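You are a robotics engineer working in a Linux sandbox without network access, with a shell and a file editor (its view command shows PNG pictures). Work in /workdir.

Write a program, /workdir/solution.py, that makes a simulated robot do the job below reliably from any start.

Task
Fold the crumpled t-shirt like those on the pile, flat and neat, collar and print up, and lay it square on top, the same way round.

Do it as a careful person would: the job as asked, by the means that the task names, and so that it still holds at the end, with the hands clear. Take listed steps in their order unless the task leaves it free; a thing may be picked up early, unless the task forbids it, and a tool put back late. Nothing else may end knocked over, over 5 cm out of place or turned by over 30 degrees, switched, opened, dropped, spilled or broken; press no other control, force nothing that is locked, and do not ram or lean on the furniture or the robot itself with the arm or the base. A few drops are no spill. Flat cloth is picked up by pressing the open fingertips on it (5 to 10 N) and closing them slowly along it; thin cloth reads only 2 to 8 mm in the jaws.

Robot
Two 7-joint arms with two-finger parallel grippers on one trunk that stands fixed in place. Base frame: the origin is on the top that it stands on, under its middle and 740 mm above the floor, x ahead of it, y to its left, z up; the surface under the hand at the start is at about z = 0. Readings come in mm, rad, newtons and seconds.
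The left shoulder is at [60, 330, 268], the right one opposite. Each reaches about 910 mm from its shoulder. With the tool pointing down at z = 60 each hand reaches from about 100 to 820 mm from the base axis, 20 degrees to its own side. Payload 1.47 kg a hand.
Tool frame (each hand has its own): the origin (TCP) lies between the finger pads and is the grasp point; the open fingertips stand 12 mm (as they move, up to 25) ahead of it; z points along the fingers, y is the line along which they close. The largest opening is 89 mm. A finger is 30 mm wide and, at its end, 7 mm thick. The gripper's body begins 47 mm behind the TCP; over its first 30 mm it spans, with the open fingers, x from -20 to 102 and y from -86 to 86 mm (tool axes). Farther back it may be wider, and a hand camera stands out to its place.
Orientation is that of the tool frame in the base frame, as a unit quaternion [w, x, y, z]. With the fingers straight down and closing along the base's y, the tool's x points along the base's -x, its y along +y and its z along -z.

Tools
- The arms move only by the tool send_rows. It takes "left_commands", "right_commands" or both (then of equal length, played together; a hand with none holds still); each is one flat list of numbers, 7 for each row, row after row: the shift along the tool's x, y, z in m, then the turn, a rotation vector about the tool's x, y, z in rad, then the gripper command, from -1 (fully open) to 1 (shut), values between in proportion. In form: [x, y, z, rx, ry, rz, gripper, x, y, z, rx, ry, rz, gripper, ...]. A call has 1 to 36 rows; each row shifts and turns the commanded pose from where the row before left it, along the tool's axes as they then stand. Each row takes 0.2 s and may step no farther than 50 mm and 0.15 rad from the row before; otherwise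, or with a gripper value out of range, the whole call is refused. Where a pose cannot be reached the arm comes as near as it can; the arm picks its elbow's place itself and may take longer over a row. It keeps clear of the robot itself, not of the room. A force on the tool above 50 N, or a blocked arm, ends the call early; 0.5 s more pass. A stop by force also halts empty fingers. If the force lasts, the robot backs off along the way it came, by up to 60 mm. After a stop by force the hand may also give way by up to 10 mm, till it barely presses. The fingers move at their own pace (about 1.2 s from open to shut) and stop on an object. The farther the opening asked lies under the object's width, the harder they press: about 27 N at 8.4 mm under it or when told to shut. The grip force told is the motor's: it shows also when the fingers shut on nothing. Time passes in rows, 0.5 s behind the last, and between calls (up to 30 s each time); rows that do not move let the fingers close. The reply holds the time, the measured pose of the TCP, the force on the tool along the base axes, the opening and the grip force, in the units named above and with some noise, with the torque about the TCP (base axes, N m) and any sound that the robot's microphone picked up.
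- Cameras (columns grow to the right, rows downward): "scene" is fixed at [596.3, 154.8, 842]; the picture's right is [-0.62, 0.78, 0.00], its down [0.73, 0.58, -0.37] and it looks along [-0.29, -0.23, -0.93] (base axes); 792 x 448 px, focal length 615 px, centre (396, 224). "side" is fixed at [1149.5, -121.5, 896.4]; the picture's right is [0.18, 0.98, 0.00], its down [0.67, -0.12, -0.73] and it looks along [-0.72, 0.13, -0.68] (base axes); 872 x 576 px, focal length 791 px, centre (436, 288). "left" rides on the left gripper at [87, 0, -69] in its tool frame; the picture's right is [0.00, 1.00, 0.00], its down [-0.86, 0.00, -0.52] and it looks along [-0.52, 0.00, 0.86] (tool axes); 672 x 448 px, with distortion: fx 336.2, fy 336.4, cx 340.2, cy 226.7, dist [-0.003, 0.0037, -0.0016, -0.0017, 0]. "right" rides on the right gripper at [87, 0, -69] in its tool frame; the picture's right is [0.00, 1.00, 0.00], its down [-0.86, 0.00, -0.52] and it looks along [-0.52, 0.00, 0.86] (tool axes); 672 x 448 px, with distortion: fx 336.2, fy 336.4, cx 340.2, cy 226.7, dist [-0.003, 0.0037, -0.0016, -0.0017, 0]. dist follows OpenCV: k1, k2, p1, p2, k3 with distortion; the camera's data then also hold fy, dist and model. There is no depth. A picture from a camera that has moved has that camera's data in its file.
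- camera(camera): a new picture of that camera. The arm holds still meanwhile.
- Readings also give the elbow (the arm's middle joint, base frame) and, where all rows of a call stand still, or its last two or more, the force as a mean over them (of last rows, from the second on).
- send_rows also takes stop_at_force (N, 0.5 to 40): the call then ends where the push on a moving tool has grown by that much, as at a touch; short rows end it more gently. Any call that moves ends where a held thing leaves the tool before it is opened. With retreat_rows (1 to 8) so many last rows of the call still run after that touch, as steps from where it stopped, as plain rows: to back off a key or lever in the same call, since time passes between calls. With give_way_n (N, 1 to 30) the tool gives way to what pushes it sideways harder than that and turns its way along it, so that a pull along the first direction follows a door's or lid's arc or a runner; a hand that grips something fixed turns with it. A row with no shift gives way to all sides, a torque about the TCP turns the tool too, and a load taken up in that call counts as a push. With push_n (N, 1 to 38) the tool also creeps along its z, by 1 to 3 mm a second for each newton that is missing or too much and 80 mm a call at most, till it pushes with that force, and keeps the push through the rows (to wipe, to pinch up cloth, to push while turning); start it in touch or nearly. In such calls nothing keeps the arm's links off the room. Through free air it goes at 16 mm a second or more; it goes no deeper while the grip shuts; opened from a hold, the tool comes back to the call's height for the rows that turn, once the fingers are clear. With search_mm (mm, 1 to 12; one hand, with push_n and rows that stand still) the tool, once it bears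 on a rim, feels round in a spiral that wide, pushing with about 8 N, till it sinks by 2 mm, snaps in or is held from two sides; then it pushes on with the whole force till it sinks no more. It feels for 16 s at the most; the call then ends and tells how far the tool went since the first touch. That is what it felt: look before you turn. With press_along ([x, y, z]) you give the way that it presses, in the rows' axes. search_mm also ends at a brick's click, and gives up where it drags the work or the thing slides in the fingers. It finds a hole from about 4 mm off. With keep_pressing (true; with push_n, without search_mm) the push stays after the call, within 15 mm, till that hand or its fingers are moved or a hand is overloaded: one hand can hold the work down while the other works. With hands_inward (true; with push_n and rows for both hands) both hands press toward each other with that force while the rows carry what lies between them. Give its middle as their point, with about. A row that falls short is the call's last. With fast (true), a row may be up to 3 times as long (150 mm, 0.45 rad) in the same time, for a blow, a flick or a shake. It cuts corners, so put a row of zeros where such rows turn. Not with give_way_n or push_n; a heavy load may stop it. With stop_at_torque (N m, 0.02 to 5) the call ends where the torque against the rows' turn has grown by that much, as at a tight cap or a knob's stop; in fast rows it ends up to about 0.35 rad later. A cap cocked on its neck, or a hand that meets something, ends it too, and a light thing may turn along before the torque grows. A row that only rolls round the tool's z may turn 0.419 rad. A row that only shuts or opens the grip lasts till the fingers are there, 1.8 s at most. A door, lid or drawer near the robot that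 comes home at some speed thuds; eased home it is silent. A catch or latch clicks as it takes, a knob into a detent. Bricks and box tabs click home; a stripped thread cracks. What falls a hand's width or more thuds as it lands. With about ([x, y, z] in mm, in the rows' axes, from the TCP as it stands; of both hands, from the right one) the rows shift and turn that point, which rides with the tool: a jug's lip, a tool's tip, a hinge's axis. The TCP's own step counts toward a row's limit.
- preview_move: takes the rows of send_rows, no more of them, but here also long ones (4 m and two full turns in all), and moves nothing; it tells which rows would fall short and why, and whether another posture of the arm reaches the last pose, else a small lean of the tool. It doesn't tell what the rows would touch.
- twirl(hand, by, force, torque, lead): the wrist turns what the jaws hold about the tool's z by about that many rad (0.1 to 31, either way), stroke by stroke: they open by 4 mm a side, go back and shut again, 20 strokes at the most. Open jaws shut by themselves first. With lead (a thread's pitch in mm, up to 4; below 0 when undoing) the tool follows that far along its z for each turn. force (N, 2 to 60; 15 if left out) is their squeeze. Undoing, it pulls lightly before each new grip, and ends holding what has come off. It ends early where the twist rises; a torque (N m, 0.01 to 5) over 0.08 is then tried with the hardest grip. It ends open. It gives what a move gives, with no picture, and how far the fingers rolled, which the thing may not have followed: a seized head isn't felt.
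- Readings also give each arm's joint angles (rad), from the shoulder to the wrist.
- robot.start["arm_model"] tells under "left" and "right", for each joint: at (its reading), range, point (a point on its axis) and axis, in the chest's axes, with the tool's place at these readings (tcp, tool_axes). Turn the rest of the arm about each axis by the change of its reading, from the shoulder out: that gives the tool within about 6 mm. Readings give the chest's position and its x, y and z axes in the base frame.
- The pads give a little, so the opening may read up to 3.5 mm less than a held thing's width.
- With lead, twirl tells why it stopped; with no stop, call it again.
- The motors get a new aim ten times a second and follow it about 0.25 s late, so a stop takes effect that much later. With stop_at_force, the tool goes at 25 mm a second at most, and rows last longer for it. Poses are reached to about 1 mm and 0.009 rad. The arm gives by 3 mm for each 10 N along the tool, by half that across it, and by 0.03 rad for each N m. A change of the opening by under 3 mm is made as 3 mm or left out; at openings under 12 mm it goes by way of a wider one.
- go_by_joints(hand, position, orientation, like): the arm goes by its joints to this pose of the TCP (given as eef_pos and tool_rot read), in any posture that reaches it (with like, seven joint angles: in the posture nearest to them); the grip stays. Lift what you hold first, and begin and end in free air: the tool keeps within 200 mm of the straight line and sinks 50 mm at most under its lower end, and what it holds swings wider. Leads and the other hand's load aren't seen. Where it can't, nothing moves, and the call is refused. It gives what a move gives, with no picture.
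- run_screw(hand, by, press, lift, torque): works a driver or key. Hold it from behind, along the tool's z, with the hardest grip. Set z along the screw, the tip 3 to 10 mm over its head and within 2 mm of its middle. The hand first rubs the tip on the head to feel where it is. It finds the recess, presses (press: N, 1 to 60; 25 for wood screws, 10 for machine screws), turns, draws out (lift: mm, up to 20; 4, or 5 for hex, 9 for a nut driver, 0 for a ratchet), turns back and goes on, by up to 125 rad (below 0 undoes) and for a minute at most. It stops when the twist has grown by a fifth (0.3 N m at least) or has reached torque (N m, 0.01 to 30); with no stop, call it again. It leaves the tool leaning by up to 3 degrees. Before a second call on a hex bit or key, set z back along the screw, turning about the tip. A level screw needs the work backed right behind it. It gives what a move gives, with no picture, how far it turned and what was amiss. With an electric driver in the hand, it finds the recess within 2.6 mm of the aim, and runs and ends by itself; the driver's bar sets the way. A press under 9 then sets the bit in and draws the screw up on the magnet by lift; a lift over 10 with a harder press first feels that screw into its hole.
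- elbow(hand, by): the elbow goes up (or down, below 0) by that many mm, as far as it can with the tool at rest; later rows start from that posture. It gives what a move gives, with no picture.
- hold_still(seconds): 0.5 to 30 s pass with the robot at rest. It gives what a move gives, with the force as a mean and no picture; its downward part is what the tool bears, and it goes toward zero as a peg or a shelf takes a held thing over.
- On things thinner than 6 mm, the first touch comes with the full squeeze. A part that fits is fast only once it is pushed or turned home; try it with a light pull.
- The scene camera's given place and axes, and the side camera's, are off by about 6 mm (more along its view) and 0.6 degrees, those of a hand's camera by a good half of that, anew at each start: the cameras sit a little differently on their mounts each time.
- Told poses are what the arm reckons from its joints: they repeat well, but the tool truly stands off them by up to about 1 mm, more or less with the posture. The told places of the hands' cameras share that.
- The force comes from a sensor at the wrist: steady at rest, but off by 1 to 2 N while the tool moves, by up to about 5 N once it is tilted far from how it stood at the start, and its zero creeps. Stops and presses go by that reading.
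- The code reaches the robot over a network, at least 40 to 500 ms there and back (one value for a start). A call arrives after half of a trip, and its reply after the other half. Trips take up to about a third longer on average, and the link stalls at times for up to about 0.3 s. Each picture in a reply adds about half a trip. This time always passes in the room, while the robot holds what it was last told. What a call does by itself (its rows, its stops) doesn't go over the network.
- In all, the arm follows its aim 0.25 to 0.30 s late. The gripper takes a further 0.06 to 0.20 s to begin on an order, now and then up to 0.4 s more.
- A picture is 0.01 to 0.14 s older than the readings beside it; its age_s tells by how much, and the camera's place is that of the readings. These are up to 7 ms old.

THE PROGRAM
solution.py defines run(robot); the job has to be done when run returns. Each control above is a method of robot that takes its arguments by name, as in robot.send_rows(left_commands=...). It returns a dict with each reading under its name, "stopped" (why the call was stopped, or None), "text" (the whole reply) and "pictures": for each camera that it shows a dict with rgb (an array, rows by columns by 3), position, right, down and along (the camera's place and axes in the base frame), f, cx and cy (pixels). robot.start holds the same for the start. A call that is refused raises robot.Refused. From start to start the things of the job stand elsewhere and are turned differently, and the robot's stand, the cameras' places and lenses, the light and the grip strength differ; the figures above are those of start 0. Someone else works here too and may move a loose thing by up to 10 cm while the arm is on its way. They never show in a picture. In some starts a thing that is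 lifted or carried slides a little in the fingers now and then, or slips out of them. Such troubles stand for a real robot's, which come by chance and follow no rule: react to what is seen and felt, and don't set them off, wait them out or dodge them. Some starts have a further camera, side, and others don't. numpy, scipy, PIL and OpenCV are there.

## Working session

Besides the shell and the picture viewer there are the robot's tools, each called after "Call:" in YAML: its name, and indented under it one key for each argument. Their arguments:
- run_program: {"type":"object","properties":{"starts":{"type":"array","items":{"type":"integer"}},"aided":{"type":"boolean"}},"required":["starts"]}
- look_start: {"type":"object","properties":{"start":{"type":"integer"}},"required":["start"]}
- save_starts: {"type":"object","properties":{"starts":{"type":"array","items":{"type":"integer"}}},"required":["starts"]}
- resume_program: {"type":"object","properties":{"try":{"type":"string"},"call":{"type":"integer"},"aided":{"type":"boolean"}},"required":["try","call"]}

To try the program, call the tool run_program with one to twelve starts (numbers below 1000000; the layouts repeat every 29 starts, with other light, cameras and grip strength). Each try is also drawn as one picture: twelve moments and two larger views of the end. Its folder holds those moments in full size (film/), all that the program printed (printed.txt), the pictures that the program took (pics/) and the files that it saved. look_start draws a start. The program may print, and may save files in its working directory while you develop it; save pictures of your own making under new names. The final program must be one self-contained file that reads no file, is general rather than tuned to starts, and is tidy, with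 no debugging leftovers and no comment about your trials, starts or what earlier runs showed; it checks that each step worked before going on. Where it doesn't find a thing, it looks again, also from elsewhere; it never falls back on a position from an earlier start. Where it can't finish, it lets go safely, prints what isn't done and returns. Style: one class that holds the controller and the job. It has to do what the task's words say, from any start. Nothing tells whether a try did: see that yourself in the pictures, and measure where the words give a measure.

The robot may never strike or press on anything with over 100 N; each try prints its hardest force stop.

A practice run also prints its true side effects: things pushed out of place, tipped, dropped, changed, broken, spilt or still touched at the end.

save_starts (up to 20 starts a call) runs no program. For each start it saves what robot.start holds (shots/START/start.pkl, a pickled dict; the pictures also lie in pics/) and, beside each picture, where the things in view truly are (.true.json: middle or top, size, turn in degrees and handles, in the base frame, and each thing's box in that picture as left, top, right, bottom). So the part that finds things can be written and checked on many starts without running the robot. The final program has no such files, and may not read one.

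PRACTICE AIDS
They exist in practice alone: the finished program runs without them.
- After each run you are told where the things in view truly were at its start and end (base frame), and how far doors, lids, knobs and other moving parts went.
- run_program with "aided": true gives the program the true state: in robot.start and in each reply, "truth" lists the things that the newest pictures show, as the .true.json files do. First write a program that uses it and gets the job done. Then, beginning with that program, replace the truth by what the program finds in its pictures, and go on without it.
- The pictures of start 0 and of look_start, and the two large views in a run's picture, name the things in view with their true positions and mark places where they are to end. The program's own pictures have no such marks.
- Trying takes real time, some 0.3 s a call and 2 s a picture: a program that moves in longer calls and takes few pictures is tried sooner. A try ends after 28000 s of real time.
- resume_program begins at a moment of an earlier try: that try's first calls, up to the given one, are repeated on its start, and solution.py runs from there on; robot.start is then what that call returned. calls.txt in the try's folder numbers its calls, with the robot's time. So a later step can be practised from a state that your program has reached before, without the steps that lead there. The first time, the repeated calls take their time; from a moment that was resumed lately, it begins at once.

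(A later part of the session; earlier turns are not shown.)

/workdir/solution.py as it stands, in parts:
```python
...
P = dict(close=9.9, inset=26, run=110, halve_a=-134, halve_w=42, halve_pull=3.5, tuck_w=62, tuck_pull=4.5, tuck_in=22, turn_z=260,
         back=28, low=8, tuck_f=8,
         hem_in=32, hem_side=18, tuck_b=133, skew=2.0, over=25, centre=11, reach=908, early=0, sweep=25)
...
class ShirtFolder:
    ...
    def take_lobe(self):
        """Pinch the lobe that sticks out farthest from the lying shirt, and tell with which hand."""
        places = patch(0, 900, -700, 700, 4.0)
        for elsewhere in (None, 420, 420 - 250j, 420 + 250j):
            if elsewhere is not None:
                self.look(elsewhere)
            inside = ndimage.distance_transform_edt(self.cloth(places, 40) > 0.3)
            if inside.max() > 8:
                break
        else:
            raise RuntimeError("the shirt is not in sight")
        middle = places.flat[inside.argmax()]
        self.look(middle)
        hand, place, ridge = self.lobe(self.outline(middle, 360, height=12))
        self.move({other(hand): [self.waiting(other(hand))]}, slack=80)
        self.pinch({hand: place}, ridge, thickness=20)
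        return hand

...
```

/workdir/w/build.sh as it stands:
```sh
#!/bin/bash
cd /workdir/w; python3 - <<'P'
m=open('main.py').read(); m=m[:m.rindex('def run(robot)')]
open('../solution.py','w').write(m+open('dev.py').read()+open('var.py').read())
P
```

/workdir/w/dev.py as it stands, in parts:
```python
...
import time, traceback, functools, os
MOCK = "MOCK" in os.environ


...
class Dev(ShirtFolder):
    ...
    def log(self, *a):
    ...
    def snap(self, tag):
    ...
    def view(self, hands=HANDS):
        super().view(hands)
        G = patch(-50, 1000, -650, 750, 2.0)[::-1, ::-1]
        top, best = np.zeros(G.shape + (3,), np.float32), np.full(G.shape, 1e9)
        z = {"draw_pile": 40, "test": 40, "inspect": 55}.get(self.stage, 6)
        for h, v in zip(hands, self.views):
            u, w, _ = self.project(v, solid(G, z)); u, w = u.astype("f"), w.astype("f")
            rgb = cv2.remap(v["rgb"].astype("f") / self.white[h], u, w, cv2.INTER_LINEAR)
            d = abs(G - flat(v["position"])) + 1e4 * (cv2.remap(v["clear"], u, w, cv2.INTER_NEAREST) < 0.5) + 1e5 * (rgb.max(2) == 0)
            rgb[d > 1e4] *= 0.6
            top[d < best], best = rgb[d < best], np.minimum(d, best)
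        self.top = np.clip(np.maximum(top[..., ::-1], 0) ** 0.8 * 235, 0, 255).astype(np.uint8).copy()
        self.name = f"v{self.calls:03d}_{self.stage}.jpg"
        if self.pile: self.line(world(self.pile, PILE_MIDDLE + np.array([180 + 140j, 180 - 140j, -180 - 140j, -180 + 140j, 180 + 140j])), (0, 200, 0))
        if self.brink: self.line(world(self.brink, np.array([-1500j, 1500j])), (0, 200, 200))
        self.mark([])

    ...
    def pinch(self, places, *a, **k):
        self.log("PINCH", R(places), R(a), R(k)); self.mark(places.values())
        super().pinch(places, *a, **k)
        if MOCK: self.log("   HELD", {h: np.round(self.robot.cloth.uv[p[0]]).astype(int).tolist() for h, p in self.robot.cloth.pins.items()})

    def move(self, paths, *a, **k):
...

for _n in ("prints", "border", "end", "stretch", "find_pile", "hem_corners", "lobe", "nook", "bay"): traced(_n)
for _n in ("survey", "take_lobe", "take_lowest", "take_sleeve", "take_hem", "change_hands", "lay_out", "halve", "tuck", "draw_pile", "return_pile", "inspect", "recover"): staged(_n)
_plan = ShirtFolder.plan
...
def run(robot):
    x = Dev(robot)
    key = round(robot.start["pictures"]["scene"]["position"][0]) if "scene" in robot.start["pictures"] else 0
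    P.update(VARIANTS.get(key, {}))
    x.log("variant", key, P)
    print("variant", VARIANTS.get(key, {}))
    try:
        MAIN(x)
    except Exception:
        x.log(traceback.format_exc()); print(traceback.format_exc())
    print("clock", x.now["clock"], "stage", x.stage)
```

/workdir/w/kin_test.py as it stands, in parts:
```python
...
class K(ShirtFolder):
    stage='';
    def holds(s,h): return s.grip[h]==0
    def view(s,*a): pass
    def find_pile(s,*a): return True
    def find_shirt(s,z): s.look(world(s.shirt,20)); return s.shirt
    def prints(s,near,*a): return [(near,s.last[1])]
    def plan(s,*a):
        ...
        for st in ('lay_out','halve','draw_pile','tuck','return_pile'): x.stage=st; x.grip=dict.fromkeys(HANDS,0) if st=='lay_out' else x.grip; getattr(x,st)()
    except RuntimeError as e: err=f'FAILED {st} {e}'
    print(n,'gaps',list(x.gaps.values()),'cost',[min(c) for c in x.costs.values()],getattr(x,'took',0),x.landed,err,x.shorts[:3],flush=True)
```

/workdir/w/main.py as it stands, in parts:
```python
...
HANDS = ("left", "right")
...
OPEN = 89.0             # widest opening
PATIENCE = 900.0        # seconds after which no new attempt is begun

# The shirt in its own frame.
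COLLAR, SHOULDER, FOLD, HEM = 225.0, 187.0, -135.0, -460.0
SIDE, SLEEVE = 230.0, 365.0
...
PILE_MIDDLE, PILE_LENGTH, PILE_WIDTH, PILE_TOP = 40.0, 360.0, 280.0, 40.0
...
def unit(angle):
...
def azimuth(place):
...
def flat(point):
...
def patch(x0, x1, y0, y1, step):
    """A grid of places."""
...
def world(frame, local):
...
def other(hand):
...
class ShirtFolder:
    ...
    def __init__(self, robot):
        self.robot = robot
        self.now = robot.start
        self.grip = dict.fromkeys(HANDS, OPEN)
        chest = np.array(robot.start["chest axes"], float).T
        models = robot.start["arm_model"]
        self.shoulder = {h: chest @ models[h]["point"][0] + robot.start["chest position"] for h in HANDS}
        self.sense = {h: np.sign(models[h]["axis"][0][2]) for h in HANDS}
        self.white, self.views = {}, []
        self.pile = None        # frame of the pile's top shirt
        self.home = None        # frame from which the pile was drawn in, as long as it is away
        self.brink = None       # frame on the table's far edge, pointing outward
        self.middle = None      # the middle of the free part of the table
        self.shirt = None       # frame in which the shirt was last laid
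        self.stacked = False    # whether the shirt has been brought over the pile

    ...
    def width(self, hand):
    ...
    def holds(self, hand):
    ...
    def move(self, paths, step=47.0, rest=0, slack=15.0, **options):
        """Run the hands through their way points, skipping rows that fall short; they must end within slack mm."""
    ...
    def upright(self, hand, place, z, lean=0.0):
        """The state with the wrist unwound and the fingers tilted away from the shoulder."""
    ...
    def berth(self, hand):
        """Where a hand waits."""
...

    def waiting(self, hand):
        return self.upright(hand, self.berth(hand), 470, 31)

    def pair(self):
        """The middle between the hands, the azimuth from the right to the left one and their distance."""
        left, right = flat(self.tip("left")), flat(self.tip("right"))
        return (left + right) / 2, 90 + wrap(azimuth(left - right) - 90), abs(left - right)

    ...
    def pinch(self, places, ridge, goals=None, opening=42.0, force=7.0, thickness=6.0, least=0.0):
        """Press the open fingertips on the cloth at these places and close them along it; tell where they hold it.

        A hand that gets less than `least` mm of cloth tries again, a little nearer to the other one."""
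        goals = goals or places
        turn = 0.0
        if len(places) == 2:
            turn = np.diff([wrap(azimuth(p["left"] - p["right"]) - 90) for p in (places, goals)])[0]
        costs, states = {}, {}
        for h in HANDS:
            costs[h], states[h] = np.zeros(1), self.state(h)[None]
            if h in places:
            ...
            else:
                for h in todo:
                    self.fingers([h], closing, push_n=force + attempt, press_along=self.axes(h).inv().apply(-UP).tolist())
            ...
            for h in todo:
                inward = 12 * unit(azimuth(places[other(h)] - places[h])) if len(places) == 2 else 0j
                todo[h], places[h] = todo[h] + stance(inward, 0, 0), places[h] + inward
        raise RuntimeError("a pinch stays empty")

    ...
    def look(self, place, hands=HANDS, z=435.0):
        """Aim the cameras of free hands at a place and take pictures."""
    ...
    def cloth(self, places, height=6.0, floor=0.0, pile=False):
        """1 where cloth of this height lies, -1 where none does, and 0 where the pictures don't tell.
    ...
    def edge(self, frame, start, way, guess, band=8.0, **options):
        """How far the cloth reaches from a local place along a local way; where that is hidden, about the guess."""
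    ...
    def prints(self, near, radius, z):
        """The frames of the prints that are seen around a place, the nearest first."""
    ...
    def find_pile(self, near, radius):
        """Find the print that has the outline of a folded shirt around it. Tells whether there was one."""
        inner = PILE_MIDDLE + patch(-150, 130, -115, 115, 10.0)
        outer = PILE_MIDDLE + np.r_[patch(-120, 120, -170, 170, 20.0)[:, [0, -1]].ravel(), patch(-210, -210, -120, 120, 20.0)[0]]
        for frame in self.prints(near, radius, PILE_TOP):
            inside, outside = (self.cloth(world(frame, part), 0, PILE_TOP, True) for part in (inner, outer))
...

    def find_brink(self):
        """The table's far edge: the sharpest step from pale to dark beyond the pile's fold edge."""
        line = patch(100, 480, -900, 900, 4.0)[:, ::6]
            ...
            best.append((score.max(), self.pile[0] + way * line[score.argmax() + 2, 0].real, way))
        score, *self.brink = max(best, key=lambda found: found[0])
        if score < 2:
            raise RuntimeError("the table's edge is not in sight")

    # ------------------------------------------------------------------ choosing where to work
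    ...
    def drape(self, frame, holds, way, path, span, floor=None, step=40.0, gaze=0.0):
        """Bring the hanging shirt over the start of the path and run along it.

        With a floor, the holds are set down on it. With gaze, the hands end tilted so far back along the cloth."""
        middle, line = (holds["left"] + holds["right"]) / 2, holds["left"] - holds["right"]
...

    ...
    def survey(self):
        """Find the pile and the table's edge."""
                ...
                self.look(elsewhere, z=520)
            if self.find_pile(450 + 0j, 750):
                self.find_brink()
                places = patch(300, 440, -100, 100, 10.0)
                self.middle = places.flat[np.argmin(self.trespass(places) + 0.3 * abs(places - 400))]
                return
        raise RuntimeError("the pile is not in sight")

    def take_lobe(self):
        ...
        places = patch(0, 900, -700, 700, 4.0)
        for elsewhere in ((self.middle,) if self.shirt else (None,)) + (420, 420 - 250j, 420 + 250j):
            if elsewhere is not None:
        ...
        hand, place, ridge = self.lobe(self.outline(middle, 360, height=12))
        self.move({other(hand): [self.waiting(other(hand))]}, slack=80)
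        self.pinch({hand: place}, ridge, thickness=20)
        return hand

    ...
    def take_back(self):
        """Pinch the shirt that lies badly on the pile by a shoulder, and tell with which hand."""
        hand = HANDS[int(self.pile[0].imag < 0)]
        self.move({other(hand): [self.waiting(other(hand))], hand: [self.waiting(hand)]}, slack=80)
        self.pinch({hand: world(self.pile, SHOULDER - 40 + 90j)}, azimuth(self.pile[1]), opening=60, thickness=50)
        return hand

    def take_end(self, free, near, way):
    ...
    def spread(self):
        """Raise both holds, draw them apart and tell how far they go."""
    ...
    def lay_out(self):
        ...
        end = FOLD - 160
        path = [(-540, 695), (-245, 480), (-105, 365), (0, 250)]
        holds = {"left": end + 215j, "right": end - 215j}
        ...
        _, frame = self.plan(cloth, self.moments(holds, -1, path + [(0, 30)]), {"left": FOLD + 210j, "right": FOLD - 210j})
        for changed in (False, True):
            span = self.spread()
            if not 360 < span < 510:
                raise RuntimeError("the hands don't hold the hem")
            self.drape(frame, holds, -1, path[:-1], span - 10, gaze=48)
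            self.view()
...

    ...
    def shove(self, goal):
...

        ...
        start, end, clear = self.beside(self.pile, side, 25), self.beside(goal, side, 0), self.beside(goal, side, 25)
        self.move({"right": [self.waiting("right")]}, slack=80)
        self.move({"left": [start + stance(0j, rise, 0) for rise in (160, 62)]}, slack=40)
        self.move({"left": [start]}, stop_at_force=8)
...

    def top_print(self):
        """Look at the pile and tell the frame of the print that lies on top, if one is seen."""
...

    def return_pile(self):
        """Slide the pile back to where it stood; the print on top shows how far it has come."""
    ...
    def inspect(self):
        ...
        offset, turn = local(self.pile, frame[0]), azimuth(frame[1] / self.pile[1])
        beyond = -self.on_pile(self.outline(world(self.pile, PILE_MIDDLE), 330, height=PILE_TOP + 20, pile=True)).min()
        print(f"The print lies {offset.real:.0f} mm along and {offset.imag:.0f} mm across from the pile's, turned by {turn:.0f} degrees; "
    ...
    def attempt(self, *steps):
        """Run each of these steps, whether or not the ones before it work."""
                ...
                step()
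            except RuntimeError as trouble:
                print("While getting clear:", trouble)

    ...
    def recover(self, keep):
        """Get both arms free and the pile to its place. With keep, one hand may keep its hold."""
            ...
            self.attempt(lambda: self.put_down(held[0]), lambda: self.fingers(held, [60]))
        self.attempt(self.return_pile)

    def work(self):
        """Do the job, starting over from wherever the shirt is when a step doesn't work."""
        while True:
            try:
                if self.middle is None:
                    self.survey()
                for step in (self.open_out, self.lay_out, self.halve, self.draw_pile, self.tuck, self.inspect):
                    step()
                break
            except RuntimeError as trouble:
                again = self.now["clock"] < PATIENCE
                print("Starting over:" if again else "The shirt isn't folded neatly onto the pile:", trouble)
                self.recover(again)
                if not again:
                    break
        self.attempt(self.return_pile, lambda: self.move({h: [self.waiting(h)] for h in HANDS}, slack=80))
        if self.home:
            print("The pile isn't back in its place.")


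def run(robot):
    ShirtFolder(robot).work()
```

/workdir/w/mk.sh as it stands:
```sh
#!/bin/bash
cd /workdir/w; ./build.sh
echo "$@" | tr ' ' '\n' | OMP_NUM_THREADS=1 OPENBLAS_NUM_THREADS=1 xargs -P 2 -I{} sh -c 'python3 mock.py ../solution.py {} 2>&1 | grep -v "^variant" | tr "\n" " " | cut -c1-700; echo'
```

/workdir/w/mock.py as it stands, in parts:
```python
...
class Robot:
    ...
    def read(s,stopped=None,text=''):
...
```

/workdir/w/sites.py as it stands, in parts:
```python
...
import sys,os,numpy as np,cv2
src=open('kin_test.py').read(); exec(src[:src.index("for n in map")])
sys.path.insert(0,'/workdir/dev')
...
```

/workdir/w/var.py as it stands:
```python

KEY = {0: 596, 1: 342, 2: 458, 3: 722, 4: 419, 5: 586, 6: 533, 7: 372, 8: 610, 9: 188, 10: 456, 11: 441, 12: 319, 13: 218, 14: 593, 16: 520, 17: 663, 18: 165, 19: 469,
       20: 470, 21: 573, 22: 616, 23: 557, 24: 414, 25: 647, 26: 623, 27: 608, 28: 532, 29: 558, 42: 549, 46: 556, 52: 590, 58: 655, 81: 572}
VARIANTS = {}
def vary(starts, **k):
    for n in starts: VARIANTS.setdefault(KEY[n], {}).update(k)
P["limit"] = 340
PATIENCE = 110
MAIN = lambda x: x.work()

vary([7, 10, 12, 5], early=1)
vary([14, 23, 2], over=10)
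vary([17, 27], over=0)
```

View /tmp/a.png

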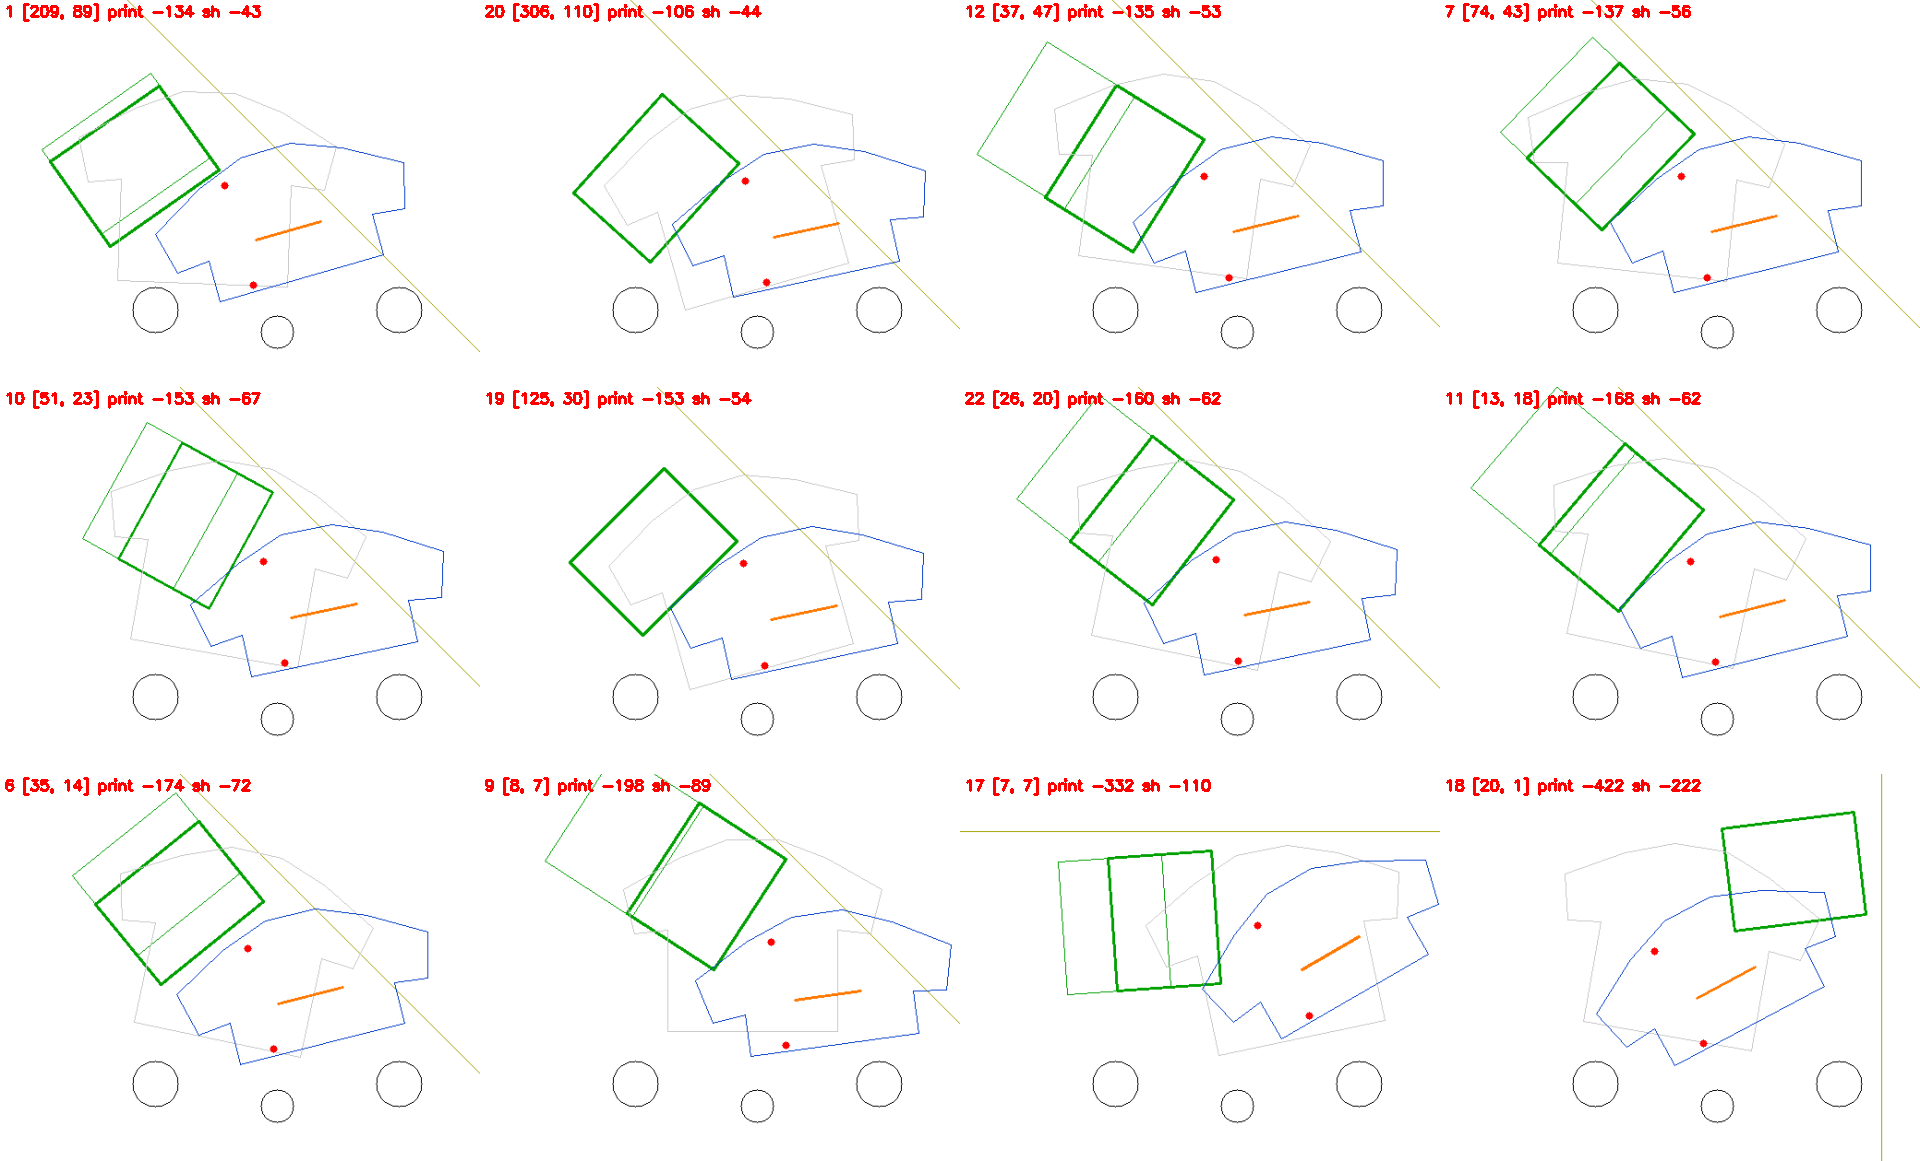

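```bash
cd /workdir/w; cat > ed.py <<'EOF'
m=open('/workdir/w/main.py').read()
def rep(a,b,cnt=1):
    global m
    assert m.count(a)>=1,a
    assert cnt==0 or m.count(a)==cnt,(m.count(a),a)
    m=m.replace(a,b)
def cut(start,end,new):
    global m
    i=m.index(start); j=m.index(end,i)
    m=m[:i]+new+m[j:]
def save(): open('/workdir/w/main.py','w').write(m)
EOF
python3 - <<'EOF'
exec(open('ed.py').read())
rep('''        for elsewhere in ((self.middle,) if self.shirt else (None,)) + (420, 420 - 250j, 420 + 250j):''','''        for elsewhere in (None, 420, 420 - 250j, 420 + 250j):''')
rep('''self.middle = None      # the middle''','''self.middle = 380 + 0j  # the middle''')
rep('''PATIENCE = 900.0        # seconds after which no new attempt is begun
''','''PATIENCE = 900.0        # seconds after which no new attempt is begun
ATTEMPTS = 10
TROUBLE = (RuntimeError, ValueError, IndexError, ArithmeticError)
''')
rep('''        score, *self.brink = max(best, key=lambda found: found[0])
        if score < 2:
            raise RuntimeError("the table's edge is not in sight")
''','''        score, *frame = max(best, key=lambda found: found[0])
        if score < 2:
            return False
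        self.brink = frame
        return True
''')
rep('''"""The table's far edge: the sharpest step from pale to dark beyond the pile's fold edge."""''','''"""Find the table's far edge, the sharpest step from pale to dark beyond the pile's fold. Tells whether there was one."""''')
rep('''            if self.find_pile(450 + 0j, 750):
                self.find_brink()
''','''            if self.find_pile(450 + 0j, 750) and self.find_brink():
''')
rep('raise RuntimeError("the pile is not in sight")','raise RuntimeError("the pile or the table\'s edge is not in sight")')
rep('''        outer = PILE_MIDDLE + np.r_[patch(-120, 120, -170, 170, 20.0)[:, [0, -1]].ravel(), patch(-210, -210, -120, 120, 20.0)[0]]
''','''        outer = PILE_MIDDLE + patch(-120, 120, -170, 170, 20.0)[:, [0, -1]]
''')
rep('''                inward = 12 * unit(azimuth(places[other(h)] - places[h])) if len(places) == 2 else 0j
''','''                inward = 12 * unit(azimuth(places[other(h)] - places[h]) if len(places) == 2 else ridge)
''')
rep('''tries again, a little nearer to the other one."""''','''tries again, a little farther in."""''')
rep('''    def waiting(self, hand):
        return self.upright(hand, self.berth(hand), 470, 31)
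''','''    def waiting(self, hand):
        return self.upright(hand, self.berth(hand), 470, 31)

    def make_way(self, hand):
        """Send the other hand to wait, so that this one can work alone."""
        self.move({other(hand): [self.waiting(other(hand))]}, slack=80)
''')
rep('''        self.move({other(hand): [self.waiting(other(hand))]}, slack=80)
        self.pinch({hand: place}''','''        self.make_way(hand)
        self.pinch({hand: place}''')
rep('''        self.move({"right": [self.waiting("right")]}, slack=80)
''','''        self.make_way("left")
''')
rep('''        hand = HANDS[int(self.pile[0].imag < 0)]
        self.move({other(hand): [self.waiting(other(hand))], hand: [self.waiting(hand)]}, slack=80)
        self.pinch({hand: world(self.pile, SHOULDER - 40 + 90j)}, azimuth(self.pile[1]), opening=60, thickness=50)
        return hand
''','''        hand = self.pile_hand()
        frame = self.top_print() or self.pile
        self.pinch({hand: world(frame, SHOULDER - 30 + 90j)}, azimuth(-frame[1]), opening=60, thickness=50)
        return hand
''')
cut('    def top_print(self','    def return_pile(self','''    def pile_hand(self):
        """The hand that is nearer to the pile."""
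        return min(HANDS, key=lambda h: abs(self.pile[0] - flat(self.shoulder[h])))

    def top_print(self):
        """Look down on the pile and tell the frame of the print that lies on top, if one is seen."""
        self.make_way(self.pile_hand())
        self.look(world(self.pile, PILE_MIDDLE), [self.pile_hand()])
        return next(iter(self.prints(self.pile[0], 130, PILE_TOP + 25 * self.stacked)), None)

''')
rep('330, height=PILE_TOP + 20, pile=True)','330, height=0, floor=PILE_TOP + 10, pile=True)')
rep('''            except RuntimeError as trouble:
                print("While getting clear:", trouble)''','''            except TROUBLE as trouble:
                print("While getting clear:", trouble)''')
rep('''        self.attempt(self.return_pile)

''','''        self.attempt(self.return_pile, lambda: any(map(self.holds, HANDS)) or self.look(self.middle))

''')
cut('    def work(self','def run(robot)','''    def work(self):
        """Do the job, starting over from wherever the shirt is when a step doesn't work."""
        for count in range(1, ATTEMPTS + 1):
            try:
                if not self.brink:
                    self.survey()
                for step in (self.open_out, self.lay_out, self.halve, self.draw_pile, self.tuck, self.inspect):
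                    step()
                break
            except TROUBLE as trouble:
                again = count < ATTEMPTS and self.now["clock"] < PATIENCE
                print("Starting over:" if again else "The shirt isn't folded neatly onto the pile:", trouble)
                self.recover(again)
                if not again:
                    break
        self.attempt(self.return_pile, lambda: self.move({h: [self.waiting(h)] for h in HANDS}, slack=80))
        if self.home:
            print("The pile isn't back in its place.")


''')
save()
d=open('dev.py').read()
d=d.replace('MOCK = "MOCK" in os.environ','MOCK = "MOCK" in os.environ\nP = {}')
d=d.replace('"take_lobe", "take_lowest", "take_sleeve", "take_hem"','"take_lobe", "take_back", "take_lowest", "take_below"')
d=d.replace('"hem_corners", "lobe"','"hem_corners", "flat_hem", "lobe"')
d=d.replace('''        super().pinch(places, *a, **k)
        if MOCK: self.log("   HELD", {h: np.round(self.robot.cloth.uv[p[0]]).astype(int).tolist() for h, p in self.robot.cloth.pins.items()})
''','''        result = super().pinch(places, *a, **k)
        if MOCK: self.log("   HELD", {h: np.round(self.robot.cloth.uv[p[0]]).astype(int).tolist() for h, p in self.robot.cloth.pins.items()})
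        return result

    def effort(self, places, z):
        return super().effort(places, z) + 150 * (self.stage == "take_lobe" and bool(P.get("left_first")) and "right" in places)
''')
d=d.replace('    x.log("variant", key, P)','    globals().update({k: v for k, v in P.items() if k.isupper()})\n    x.log("variant", key, P)')
d=d.replace('"inspect": 55}','"inspect": 55, "return_pile": 55, "take_back": 55}')
d=d.replace('''        except RuntimeError as e:
            self.log("FAILED", e); self.snap("failed")''','''        except TROUBLE as e:
            self.log("FAILED", e if isinstance(e, RuntimeError) else traceback.format_exc()); self.snap("failed")''')
open('dev.py','w').write(d)
v=open('var.py').read()
v=v[:v.index('P["limit"]')]+'''P["limit"] = 335
MAIN = lambda x: x.work()

vary([13, 5], left_first=1)
'''
open('var.py','w').write(v)
k=open('kin_test.py').read()
k=k.replace("return [(near,s.last[1])]","return [s.pile] if near==s.pile[0] else [(near,s.last[1])]")
k=k.replace("    def holds(s,h): return s.grip[h]==0\n","    def holds(s,h): return s.grip[h]==0\n    def width(s,h): return 6.\n")
open('kin_test.py','w').write(k)
EOF
grep -n "ridge" main.py | head -30; time (seq 0 28 | OMP_NUM_THREADS=1 OPENBLAS_NUM_THREADS=1 xargs -P 2 -n 5 python3 kin_test.py | sort -s -n | cut -c1-330)
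```

```text
339:    def stances(self, hand, place, floor, ridge, goal, turn):
340:        """Costs and states for pinching up a ridge of this azimuth, which is then turned and brought to the goal."""
342:            [ridge, ridge + 180], [0, -20, 20, -40, 40], [-15, -8, 0, 10, 20, 30, 38, 45, 52]))
351:    def pinch(self, places, ridge, goals=None, opening=42.0, force=7.0, thickness=6.0, least=0.0):
364:                cost, options = self.stances(h, places[h], floor, ridge, goals[h], turn)
390:                inward = 12 * unit(azimuth(places[other(h)] - places[h]) if len(places) == 2 else ridge)
395:        """Let go, brush the pinched ridge over by sweep, and rise."""
710:        hand, place, ridge = self.lobe(self.outline(middle, 360, height=12))
712:        self.pinch({hand: place}, ridge, thickness=20)
716:        """The hand, the place and the ridge for the point that is farthest from the cloth's broad parts."""
737:        place, ridge = self.end(self.outline(near, 300), way)
741:            place, ridge = self.end(self.outline(place, 300), way)
742:        self.pinch({free: place}, ridge)
0 gaps [139, 74, 121, 25, 36] cost [6, 6] ([[-148, 0, 0], [32, -13, -8]], 32) [[375, 84, 64, 2, -1, 20], [660, 94, 64, 182, -1, 20]]  []
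1   LOW lay_out carry drape -26 12 / 14 [[267, 413, 384, -9, 40, -1], [252, -17, 384, 36, 40, -1]]
1 gaps [-26] cost [209] 0 None FAILED lay_out the arms would meet []
2 gaps [221, 170, 208, 31, 71] cost [2, 6] ([[-172, 0, 0], [8, -8, -1]], 8) [[418, 130, 67, -34, 16, 23], [654, -29, 67, 146, 16, 23]]  []
3 gaps [221, 176, 212, 76, 150] cost [8, 2] ([[10, 0, 0], [10, -8, -1]], 10) [[415, 347, 66, 118, 18, 13], [549, 95, 68, 118, 25, 13]]  []
4 gaps [258, 204, 240, 86, 136] cost [22, 6] ([[12, 0, 0], [12, 0, 0]], 12) [[346, 266, 67, 139, 14, 22], [561, 79, 67, 139, 18, 21]]  []
5 gaps [212, 176, 211, 76, 141] cost [28, 2] ([[10, 0, 0], [10, -8, -1]], 10) [[402, 242, 67, 132, 21, 19], [593, 31, 67, 132, 21, 19]]  []
6 gaps [124, 240, 276, 89, 141] cost [36, 14] ([[14, 0, 0], [14, 0, 0]], 14) [[381, 296, 67, 129, 16, 18], [560, 74, 68, 129, 22, 18]]  []
7   LOW lay_out carry drape 6 13 / 14 [[290, 408, 365, -11, 39, -8], [245, -20, 365, 34, 48, -5]]
7   LOW lay_out carry lay_out 13 0 / 13 [[273, 409, 347, -11, 33, -7], [228, -18, 347, 34, 40, -4]]
7 gaps [6, 218, 291, 88, 132] cost [75, 43] ([[14, 0, 0], [14, 0, 0]], 14) [[332, 300, 67, 136, 7, 22], [537, 102, 68, 136, 19, 20]]  []
8 gaps [213, 176, 212, 76, 148] cost [16, 2] ([[10, 0, 0], [10, -8, -1]], 10) [[422, 306, 67, 121, 22, 15], [569, 62, 68, 121, 24, 14]]  []
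9 gaps [220, 170, 210, 31, 70] cost [8, 7] ([[-172, 0, 0], [8, -8, -1]], 8) [[425, 115, 67, -33, 15, 23], [664, -40, 67, 147, 15, 23]]  []
10 gaps [96, 222, 258, 42, 72] cost [51, 23] ([[-168, 0, 0], [12, 0, 0]], 12) [[356, 187, 67, -29, 14, 24], [605, 49, 67, 151, 14, 24]]  []
11 gaps [98, 235, 277, 89, 137] cost [14, 18] ([[14, 0, 0], [14, 0, 0]], 14) [[348, 258, 67, 140, 16, 22], [566, 75, 67, 140, 18, 21]]  []
12 gaps [39, 222, 292, 44, 69] cost [37, 47] ([[-166, 0, 0], [14, 0, 0]], 14) [[273, 280, 69, -32, 1, 27], [515, 129, 67, 148, 15, 24]]  []
13 gaps [221, 188, 231, 48, 69] cost [2, 1] ([[-170, 0, 0], [10, 0, 0]], 10) [[220, 240, 69, -14, 3, 29], [497, 171, 67, 166, 7, 27]]  []
14 gaps [221, 176, 212, 76, 141] cost [7, 2] ([[10, 0, 0], [10, -8, -1]], 10) [[397, 251, 67, 132, 21, 19], [588, 39, 67, 132, 21, 19]]  []
15 gaps [240, 204, 240, 86, 141] cost [13, 5] ([[12, 0, 0], [12, 0, 0]], 12) [[382, 289, 67, 130, 16, 19], [565, 71, 68, 130, 21, 18]]  []
16 gaps [211, 198, 233, 86, 139] cost [9, 6] ([[12, 0, 0], [12, 0, 0]], 12) [[405, 226, 67, 134, 20, 19], [604, 21, 67, 134, 20, 19]]  []
17 gaps [111, 45, 111, 27, 34] cost [7, 6] ([[-150, 0, 0], [30, -13, -7]], 30) [[379, 77, 60, 4, -1, 10], [663, 96, 62, 184, 3, 13]]  []
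18 gaps [236, 254, 158, 130] cost [19, 1] ([[32, 0, 0], [32, 0, 0]], 32) [[509, -91, 67, 97, 28, 3], [544, -374, 67, 97, 28, 3]]  []
19 gaps [212, 222, 256, 83] cost [125, 30] ([[12, 0, 0], [12, 0, 0]], 12) [[282, 295, 67, 135, -2, 23], [483, 93, 68, 135, 20, 20]]  []
20 gaps [198, 209, 282, 80] cost [306, 110] ([[12, 0, 0], [12, 0, 0]], 12) [[244, 278, 68, 138, -3, 27], [456, 87, 68, 138, 19, 21]]  []
21 gaps [240, 176, 208, 33, 72] cost [22, 4] ([[-170, 0, 0], [10, -8, -1]], 10) [[413, 151, 67, -36, 16, 23], [644, -17, 67, 144, 16, 23]]  []
22 gaps [109, 232, 271, 43, 77] cost [27, 20] ([[-168, 0, 0], [12, 0, 0]], 12) [[366, 223, 67, -38, 17, 22], [591, 48, 67, 142, 17, 22]]  []
23 gaps [139, 178, 222, 43, 68] cost [6, 1] ([[-172, 0, 0], [8, 0, 0]], 8) [[291, 184, 67, -13, 6, 27], [568, 120, 67, 167, 6, 27]]  []
24 gaps [219, 176, 210, 76, 137] cost [17, 3] ([[10, 0, 0], [10, -8, -1]], 10) [[419, 198, 67, 135, 20, 20], [621, -4, 67, 135, 20, 20]]  []
25 gaps [124, 176, 209, 39, 62] cost [6, 2] ([[-174, 0, 0], [6, 0, 0]], 6) [[332, 139, 67, -9, 4, 28], [613, 94, 67, 171, 4, 28]]  []
26 gaps [139, 186, 231, 50, 68] cost [6, 1] ([[-170, 0, 0], [10, 0, 0]], 10) [[247, 200, 67, -8, 4, 28], [529, 160, 67, 172, 4, 28]]  []
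27 gaps [220, 173, 214, 29, 64] cost [7, 11] ([[-174, 0, 0], [6, -8, -1]], 6) [[431, 75, 67, -26, 12, 25], [688, -50, 67, 154, 12, 25]]  []
28 gaps [221, 176, 214, 76, 142] cost [8, 2] ([[10, 0, 0], [10, -8, -1]], 10) [[390, 276, 67, 130, 19, 18], [573, 57, 68, 130, 21, 18]]  []
real	0m33.125s
user	1m1.775s
sys	0m1.728s
```

```bash
cd /workdir/w; python3 - <<'EOF'
exec(open('ed.py').read())
rep('gaze=48)','gaze=36)')
rep('(-105, 365), (0, 250)]','(-115, 372), (0, 250)]')
save()
EOF
echo 1 7 12 20 10 11 22 6 | OMP_NUM_THREADS=1 OPENBLAS_NUM_THREADS=1 xargs -P 2 -n 4 python3 kin_test.py | sort -s -n | cut -c1-200; ./mk.sh 0 13; cat mock_0/log.txt 2>/dev/null | head -0; ls
```

```text
1   LOW lay_out carry drape -32 12 / 13 [[254, 413, 372, -9, 36, -1], [239, -17, 372, 36, 36, -1]]
1 gaps [-32] cost [209] 0 None FAILED lay_out the arms would meet []
6 gaps [239, 240, 276, 89, 141] cost [36, 14] ([[14, 0, 0], [14, 0, 0]], 14) [[381, 296, 67, 129, 16, 18], [560, 74, 68, 129, 22, 18]]  []
7 gaps [104, 218, 291, 88, 132] cost [75, 43] ([[14, 0, 0], [14, 0, 0]], 14) [[332, 300, 67, 136, 7, 22], [537, 102, 68, 136, 19, 20]]  []
10 gaps [220, 222, 258, 42, 72] cost [51, 23] ([[-168, 0, 0], [12, 0, 0]], 12) [[356, 187, 67, -29, 14, 24], [605, 49, 67, 151, 14, 24]]  []
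11 gaps [213, 235, 277, 89, 137] cost [14, 18] ([[14, 0, 0], [14, 0, 0]], 14) [[348, 258, 67, 140, 16, 22], [566, 75, 67, 140, 18, 21]]  []
12 gaps [150, 222, 292, 44, 69] cost [37, 47] ([[-166, 0, 0], [14, 0, 0]], 14) [[273, 280, 69, -32, 1, 27], [515, 129, 67, 148, 15, 24]]  []
20 gaps [198, 209, 282, 80] cost [306, 110] ([[12, 0, 0], [12, 0, 0]], 12) [[244, 278, 68, 138, -3, 27], [456, 87, 68, 138, 19, 21]]  []
22 gaps [227, 232, 271, 43, 77] cost [27, 20] ([[-168, 0, 0], [12, 0, 0]], 12) [[366, 223, 67, -38, 17, 22], [591, 48, 67, 142, 17, 22]]  []
The print lies -30 mm along and -42 mm across from the pile's, turned by -16 degrees; the cloth reaches 14 mm past the pile's edges. Starting over: the shirt doesn't lie square on the pile While getting clear: the pile doesn't come back to its place Traceback (most recent call last):   File "../solution.py", line 1219, in run     MAIN(x)     ~~~~^^^   File "../solution.py", line 1230, in <lambda>     MAIN = lambda x: x.work()                      ~~~~~~^^   File "../solution.py", line 1057, in work     step()     ~~~~^^   File "../solution.py", line 825, in open_out     if not any(self.take_below(free) for free in (other(holder), holder) * 3):            ~~~^^^^^^^^^^^^^^^^^^^^^^^^^^^^^^^^^^

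The print lies 11 mm along and -32 mm across from the pile's, turned by 1 degrees; the cloth reaches 7 mm past the pile's edges. Starting over: the shirt doesn't lie square on the pile While getting clear: the pile doesn't come back to its place Traceback (most recent call last):   File "../solution.py", line 1219, in run     MAIN(x)     ~~~~^^^   File "../solution.py", line 1230, in <lambda>     MAIN = lambda x: x.work()                      ~~~~~~^^   File "../solution.py", line 1057, in work     step()     ~~~~^^   File "../solution.py", line 824, in open_out     self.take_lowest(holder)     ~~~~~~~~~~~~~~~~^^^^^^^^   File "../solution.py", line 1189, in method     result = getattr(ShirtF

a.txt
b.txt
build.sh
core.py
dev.py
ed.py
exp1.py
kin_test.py
m.png
main.py
main_v1.py
main_v2.py
main_v3.py
main_v4.py
main_v5.py
mk.sh
mock
mock.py
sites.py
var.py
var_v2.py
```

```bash
cd /workdir/w; python3 - <<'EOF'
exec(open('ed.py').read())
rep('''            self.drape(frame, holds, -1, path[:-1], span - 10, gaze=36)
''','''            self.drape(frame, holds, -1, path[:-1], span - 10, gaze=gaze)
''')
rep('''        for changed in (False, True):
            span = self.spread()
''','''        room = [abs(world(frame, holds[h] - path[-2][0] - 170) - flat(self.shoulder[h])) for h in HANDS]
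        gaze = np.interp(room, (90, 160), (15, 45))
        for changed in (False, True):
            span = self.spread()
''')
rep('With gaze, the hands end tilted so far back along the cloth.','With gaze, each hand ends tilted so far back along the cloth.')
save()
EOF
seq 0 28 | OMP_NUM_THREADS=1 OPENBLAS_NUM_THREADS=1 xargs -P 2 -n 5 python3 kin_test.py | sort -s -n | cut -c1-90; ls mock; grep -n "return_pile" -A14 mock/0/log.txt | head -50 | cut -c1-220; grep -n "pile" mock.py | head -20
```

```text
0 gaps [231, 74, 121, 25, 36] cost [6, 6] ([[-148, 0, 0], [32, -13, -8]], 32) [[375, 84, 6
1 gaps [136, 196, 281, 92, 153] cost [209, 89] ([[16, 0, 0], [16, 0, 0]], 16) [[284, 430, 
2 gaps [221, 170, 208, 31, 71] cost [2, 6] ([[-172, 0, 0], [8, -8, -1]], 8) [[418, 130, 67
3 gaps [221, 176, 212, 76, 150] cost [8, 2] ([[10, 0, 0], [10, -8, -1]], 10) [[415, 347, 6
4 gaps [273, 204, 240, 86, 136] cost [22, 6] ([[12, 0, 0], [12, 0, 0]], 12) [[346, 266, 67
5 gaps [212, 176, 211, 76, 141] cost [28, 2] ([[10, 0, 0], [10, -8, -1]], 10) [[402, 242, 
6 gaps [232, 240, 276, 89, 141] cost [36, 14] ([[14, 0, 0], [14, 0, 0]], 14) [[381, 296, 6
7 gaps [134, 218, 291, 88, 132] cost [75, 43] ([[14, 0, 0], [14, 0, 0]], 14) [[332, 300, 6
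8 gaps [213, 176, 212, 76, 148] cost [16, 2] ([[10, 0, 0], [10, -8, -1]], 10) [[422, 306, 
9 gaps [223, 171, 210, 31, 69] cost [8, 7] ([[-172, 0, 0], [8, -8, -1]], 8) [[425, 115, 67
10 gaps [225, 222, 258, 42, 73] cost [51, 23] ([[-168, 0, 0], [12, 0, 0]], 12) [[356, 187,
11 gaps [182, 235, 277, 89, 137] cost [14, 18] ([[14, 0, 0], [14, 0, 0]], 14) [[348, 258, 
12 gaps [132, 222, 292, 44, 69] cost [37, 47] ([[-166, 0, 0], [14, 0, 0]], 14) [[273, 280,
13 gaps [221, 187, 231, 48, 69] cost [2, 1] ([[-170, 0, 0], [10, 0, 0]], 10) [[220, 240, 6
14 gaps [221, 176, 212, 76, 141] cost [7, 2] ([[10, 0, 0], [10, -8, -1]], 10) [[397, 251, 
15 gaps [268, 204, 240, 86, 141] cost [13, 5] ([[12, 0, 0], [12, 0, 0]], 12) [[382, 289, 6
16 gaps [261, 198, 233, 86, 139] cost [9, 6] ([[12, 0, 0], [12, 0, 0]], 12) [[405, 226, 67
17 gaps [200, 45, 111, 27, 34] cost [7, 6] ([[-150, 0, 0], [30, -13, -7]], 30) [[379, 77, 
18 gaps [271, 254, 158, 130] cost [19, 1] ([[32, 0, 0], [32, 0, 0]], 32) [[509, -91, 67, 9
19 gaps [212, 222, 256, 83] cost [125, 30] ([[12, 0, 0], [12, 0, 0]], 12) [[282, 295, 67, 
20 gaps [198, 209, 282, 80] cost [306, 110] ([[12, 0, 0], [12, 0, 0]], 12) [[244, 278, 68,
21 gaps [270, 176, 208, 33, 72] cost [22, 4] ([[-170, 0, 0], [10, -8, -1]], 10) [[413, 151
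22 gaps [218, 232, 271, 43, 77] cost [27, 20] ([[-168, 0, 0], [12, 0, 0]], 12) [[366, 223,
23 gaps [231, 178, 222, 43, 68] cost [6, 1] ([[-172, 0, 0], [8, 0, 0]], 8) [[291, 184, 67,
24 gaps [266, 176, 208, 76, 137] cost [17, 3] ([[10, 0, 0], [10, -8, -1]], 10) [[419, 198,
25 gaps [217, 176, 209, 39, 62] cost [6, 2] ([[-174, 0, 0], [6, 0, 0]], 6) [[332, 139, 67,
26 gaps [231, 186, 231, 49, 68] cost [6, 1] ([[-170, 0, 0], [10, 0, 0]], 10) [[247, 200, 6
27 gaps [220, 173, 214, 29, 64] cost [7, 11] ([[-174, 0, 0], [6, -8, -1]], 6) [[432, 75, 6
28 gaps [221, 176, 214, 76, 142] cost [8, 2] ([[10, 0, 0], [10, -8, -1]], 10) [[390, 276, 
0
1
10
12
13
14
15
17
18
19
2
20
21
23
26
27
29
3
42
46
5
52
55
558x
58
6
7
81
9
212:[129] t=269 w=29 ===== return_pile
213-[130] t=270 w=29      send  |l [379, 415, 470, 15, 30, 8] w=60.0 F=[0.0, -0.0, -0.0] q=[-0.0, -0.9, -0.1, 2.2, -0.2, 1.3, 0.1] |r [379, -415, 470, -15, 30, -8] w=60.0 F=[-0.0, 0.0, 0.0] q=[-0.3, -0.9, 0.0, 2.2, 0.0, 
214-[131] t=271 w=29      send  |l [407, 228, 435, -16, 30, -9] w=89.0 F=[-0.0, -0.0, 0.0] q=[0.3, -0.8, 0.0, 2.3, 0.0, 1.2, -0.0] |r [379, -415, 470, -15, 30, -8] w=60.0 F=[0.0, 0.0, -0.0] q=[-0.3, -0.9, 0.0, 2.2, 0.0, 
215-[132] t=271 w=29    PRINTS [[(530, 233), '-177.0deg']]
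216-[133] t=272 w=29      send  |l [407, 228, 435, -16, 30, -9] w=89.0 F=[-0.0, -0.0, 0.0] q=[0.3, -0.8, 0.0, 2.3, 0.0, 1.2, -0.0] |r [379, -415, 470, -15, 30, -8] w=60.0 F=[0.0, 0.0, -0.0] q=[-0.3, -0.9, 0.0, 2.2, 0.0, 
217-[134] t=275 w=29      send  |l [509, 18, 57, -88, 0, 0] w=89.0 F=[-0.0, -0.0, 0.0] q=[0.6, 0.4, 0.0, 1.9, -0.0, 0.8, -0.9] |r [379, -415, 470, -15, 30, -8] w=60.0 F=[0.0, 0.0, -0.0] q=[-0.3, -0.9, 0.0, 2.2, 0.0, 1.3,
218-[135] t=277 w=29      send  |l [509, 18, -5, -88, 0, 0] w=89.0 F=[-0.0, -0.0, 0.0] q=[0.6, 0.6, 0.0, 1.9, -0.0, 0.7, -0.9] |r [379, -415, 470, -15, 30, -8] w=60.0 F=[0.0, 0.0, -0.0] q=[-0.3, -0.9, 0.0, 2.2, 0.0, 1.3,
219-[136] t=280 w=29      send  |l [500, 262, -5, -88, 0, 0] w=89.0 F=[-0.0, -0.0, 0.0] q=[0.2, 0.3, -0.0, 2.3, 0.0, 0.5, -1.4] |r [379, -415, 470, -15, 30, -8] w=60.0 F=[0.0, 0.0, -0.0] q=[-0.3, -0.9, 0.0, 2.2, 0.0, 1.3
220-[137] t=281 w=29      send  |l [501, 237, 125, -88, 0, 0] w=89.0 F=[-0.0, -0.0, 0.0] q=[0.2, 0.0, -0.0, 2.2, 0.0, 0.9, -1.3] |r [379, -415, 470, -15, 30, -8] w=60.0 F=[0.0, 0.0, -0.0] q=[-0.3, -0.9, 0.0, 2.2, 0.0, 1.
221-[138] t=282 w=29      send  |l [501, 237, 125, -88, 0, 0] w=89.0 F=[-0.0, -0.0, 0.0] q=[0.2, 0.0, -0.0, 2.2, 0.0, 0.9, -1.3] |r [379, -415, 470, -15, 30, -8] w=60.0 F=[0.0, 0.0, -0.0] q=[-0.3, -0.9, 0.0, 2.2, 0.0, 1.
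222-[139] t=285 w=29      send  |l [397, 400, 435, 12, 30, 6] w=89.0 F=[-0.0, -0.0, 0.0] q=[-0.2, -0.9, 0.0, 2.3, 0.0, 1.2, -0.0] |r [379, -415, 470, -15, 30, -8] w=60.0 F=[0.0, 0.0, -0.0] q=[-0.3, -0.9, 0.0, 2.2, 0.0, 1
223-[140] t=285 w=30    PRINTS [[(529, 344), '-179.6deg']]
224-[141] t=286 w=30      send  |l [397, 400, 435, 12, 30, 6] w=89.0 F=[-0.0, -0.0, 0.0] q=[-0.2, -0.9, 0.0, 2.3, 0.0, 1.2, -0.0] |r [379, -415, 470, -15, 30, -8] w=60.0 F=[0.0, 0.0, -0.0] q=[-0.3, -0.9, 0.0, 2.2, 0.0, 1
225-[142] t=290 w=30      send  |l [498, 130, 57, -91, 0, 0] w=89.0 F=[-0.0, -0.0, 0.0] q=[0.4, 0.3, 0.0, 2.2, -0.0, 0.7, -1.1] |r [379, -415, 470, -15, 30, -8] w=60.0 F=[0.0, 0.0, -0.0] q=[-0.3, -0.9, 0.0, 2.2, 0.0, 1.3
226-[143] t=293 w=30      send  |l [498, 130, -5, -91, 0, 0] w=89.0 F=[-0.0, -0.0, 0.0] q=[0.4, 0.4, 0.0, 2.2, -0.0, 0.5, -1.2] |r [379, -415, 470, -15, 30, -8] w=60.0 F=[0.0, 0.0, -0.0] q=[-0.3, -0.9, 0.0, 2.2, 0.0, 1.3
61:        a=np.radians(s.L['yaw']); s.pu=np.array([np.cos(a),np.sin(a)]); s.pv=np.array([s.pu[1],-s.pu[0]]); s.pc=np.array(s.L['pile'],float)
167:        r=Robot(int(n)); g={'__name__':'solution'}; exec(compile(src,sys.argv[1],'exec'),g); g['run'](r)
```

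```bash
cd /workdir/w; ./build.sh; cp main.py main_v6.py
```

```text
(no output)
```

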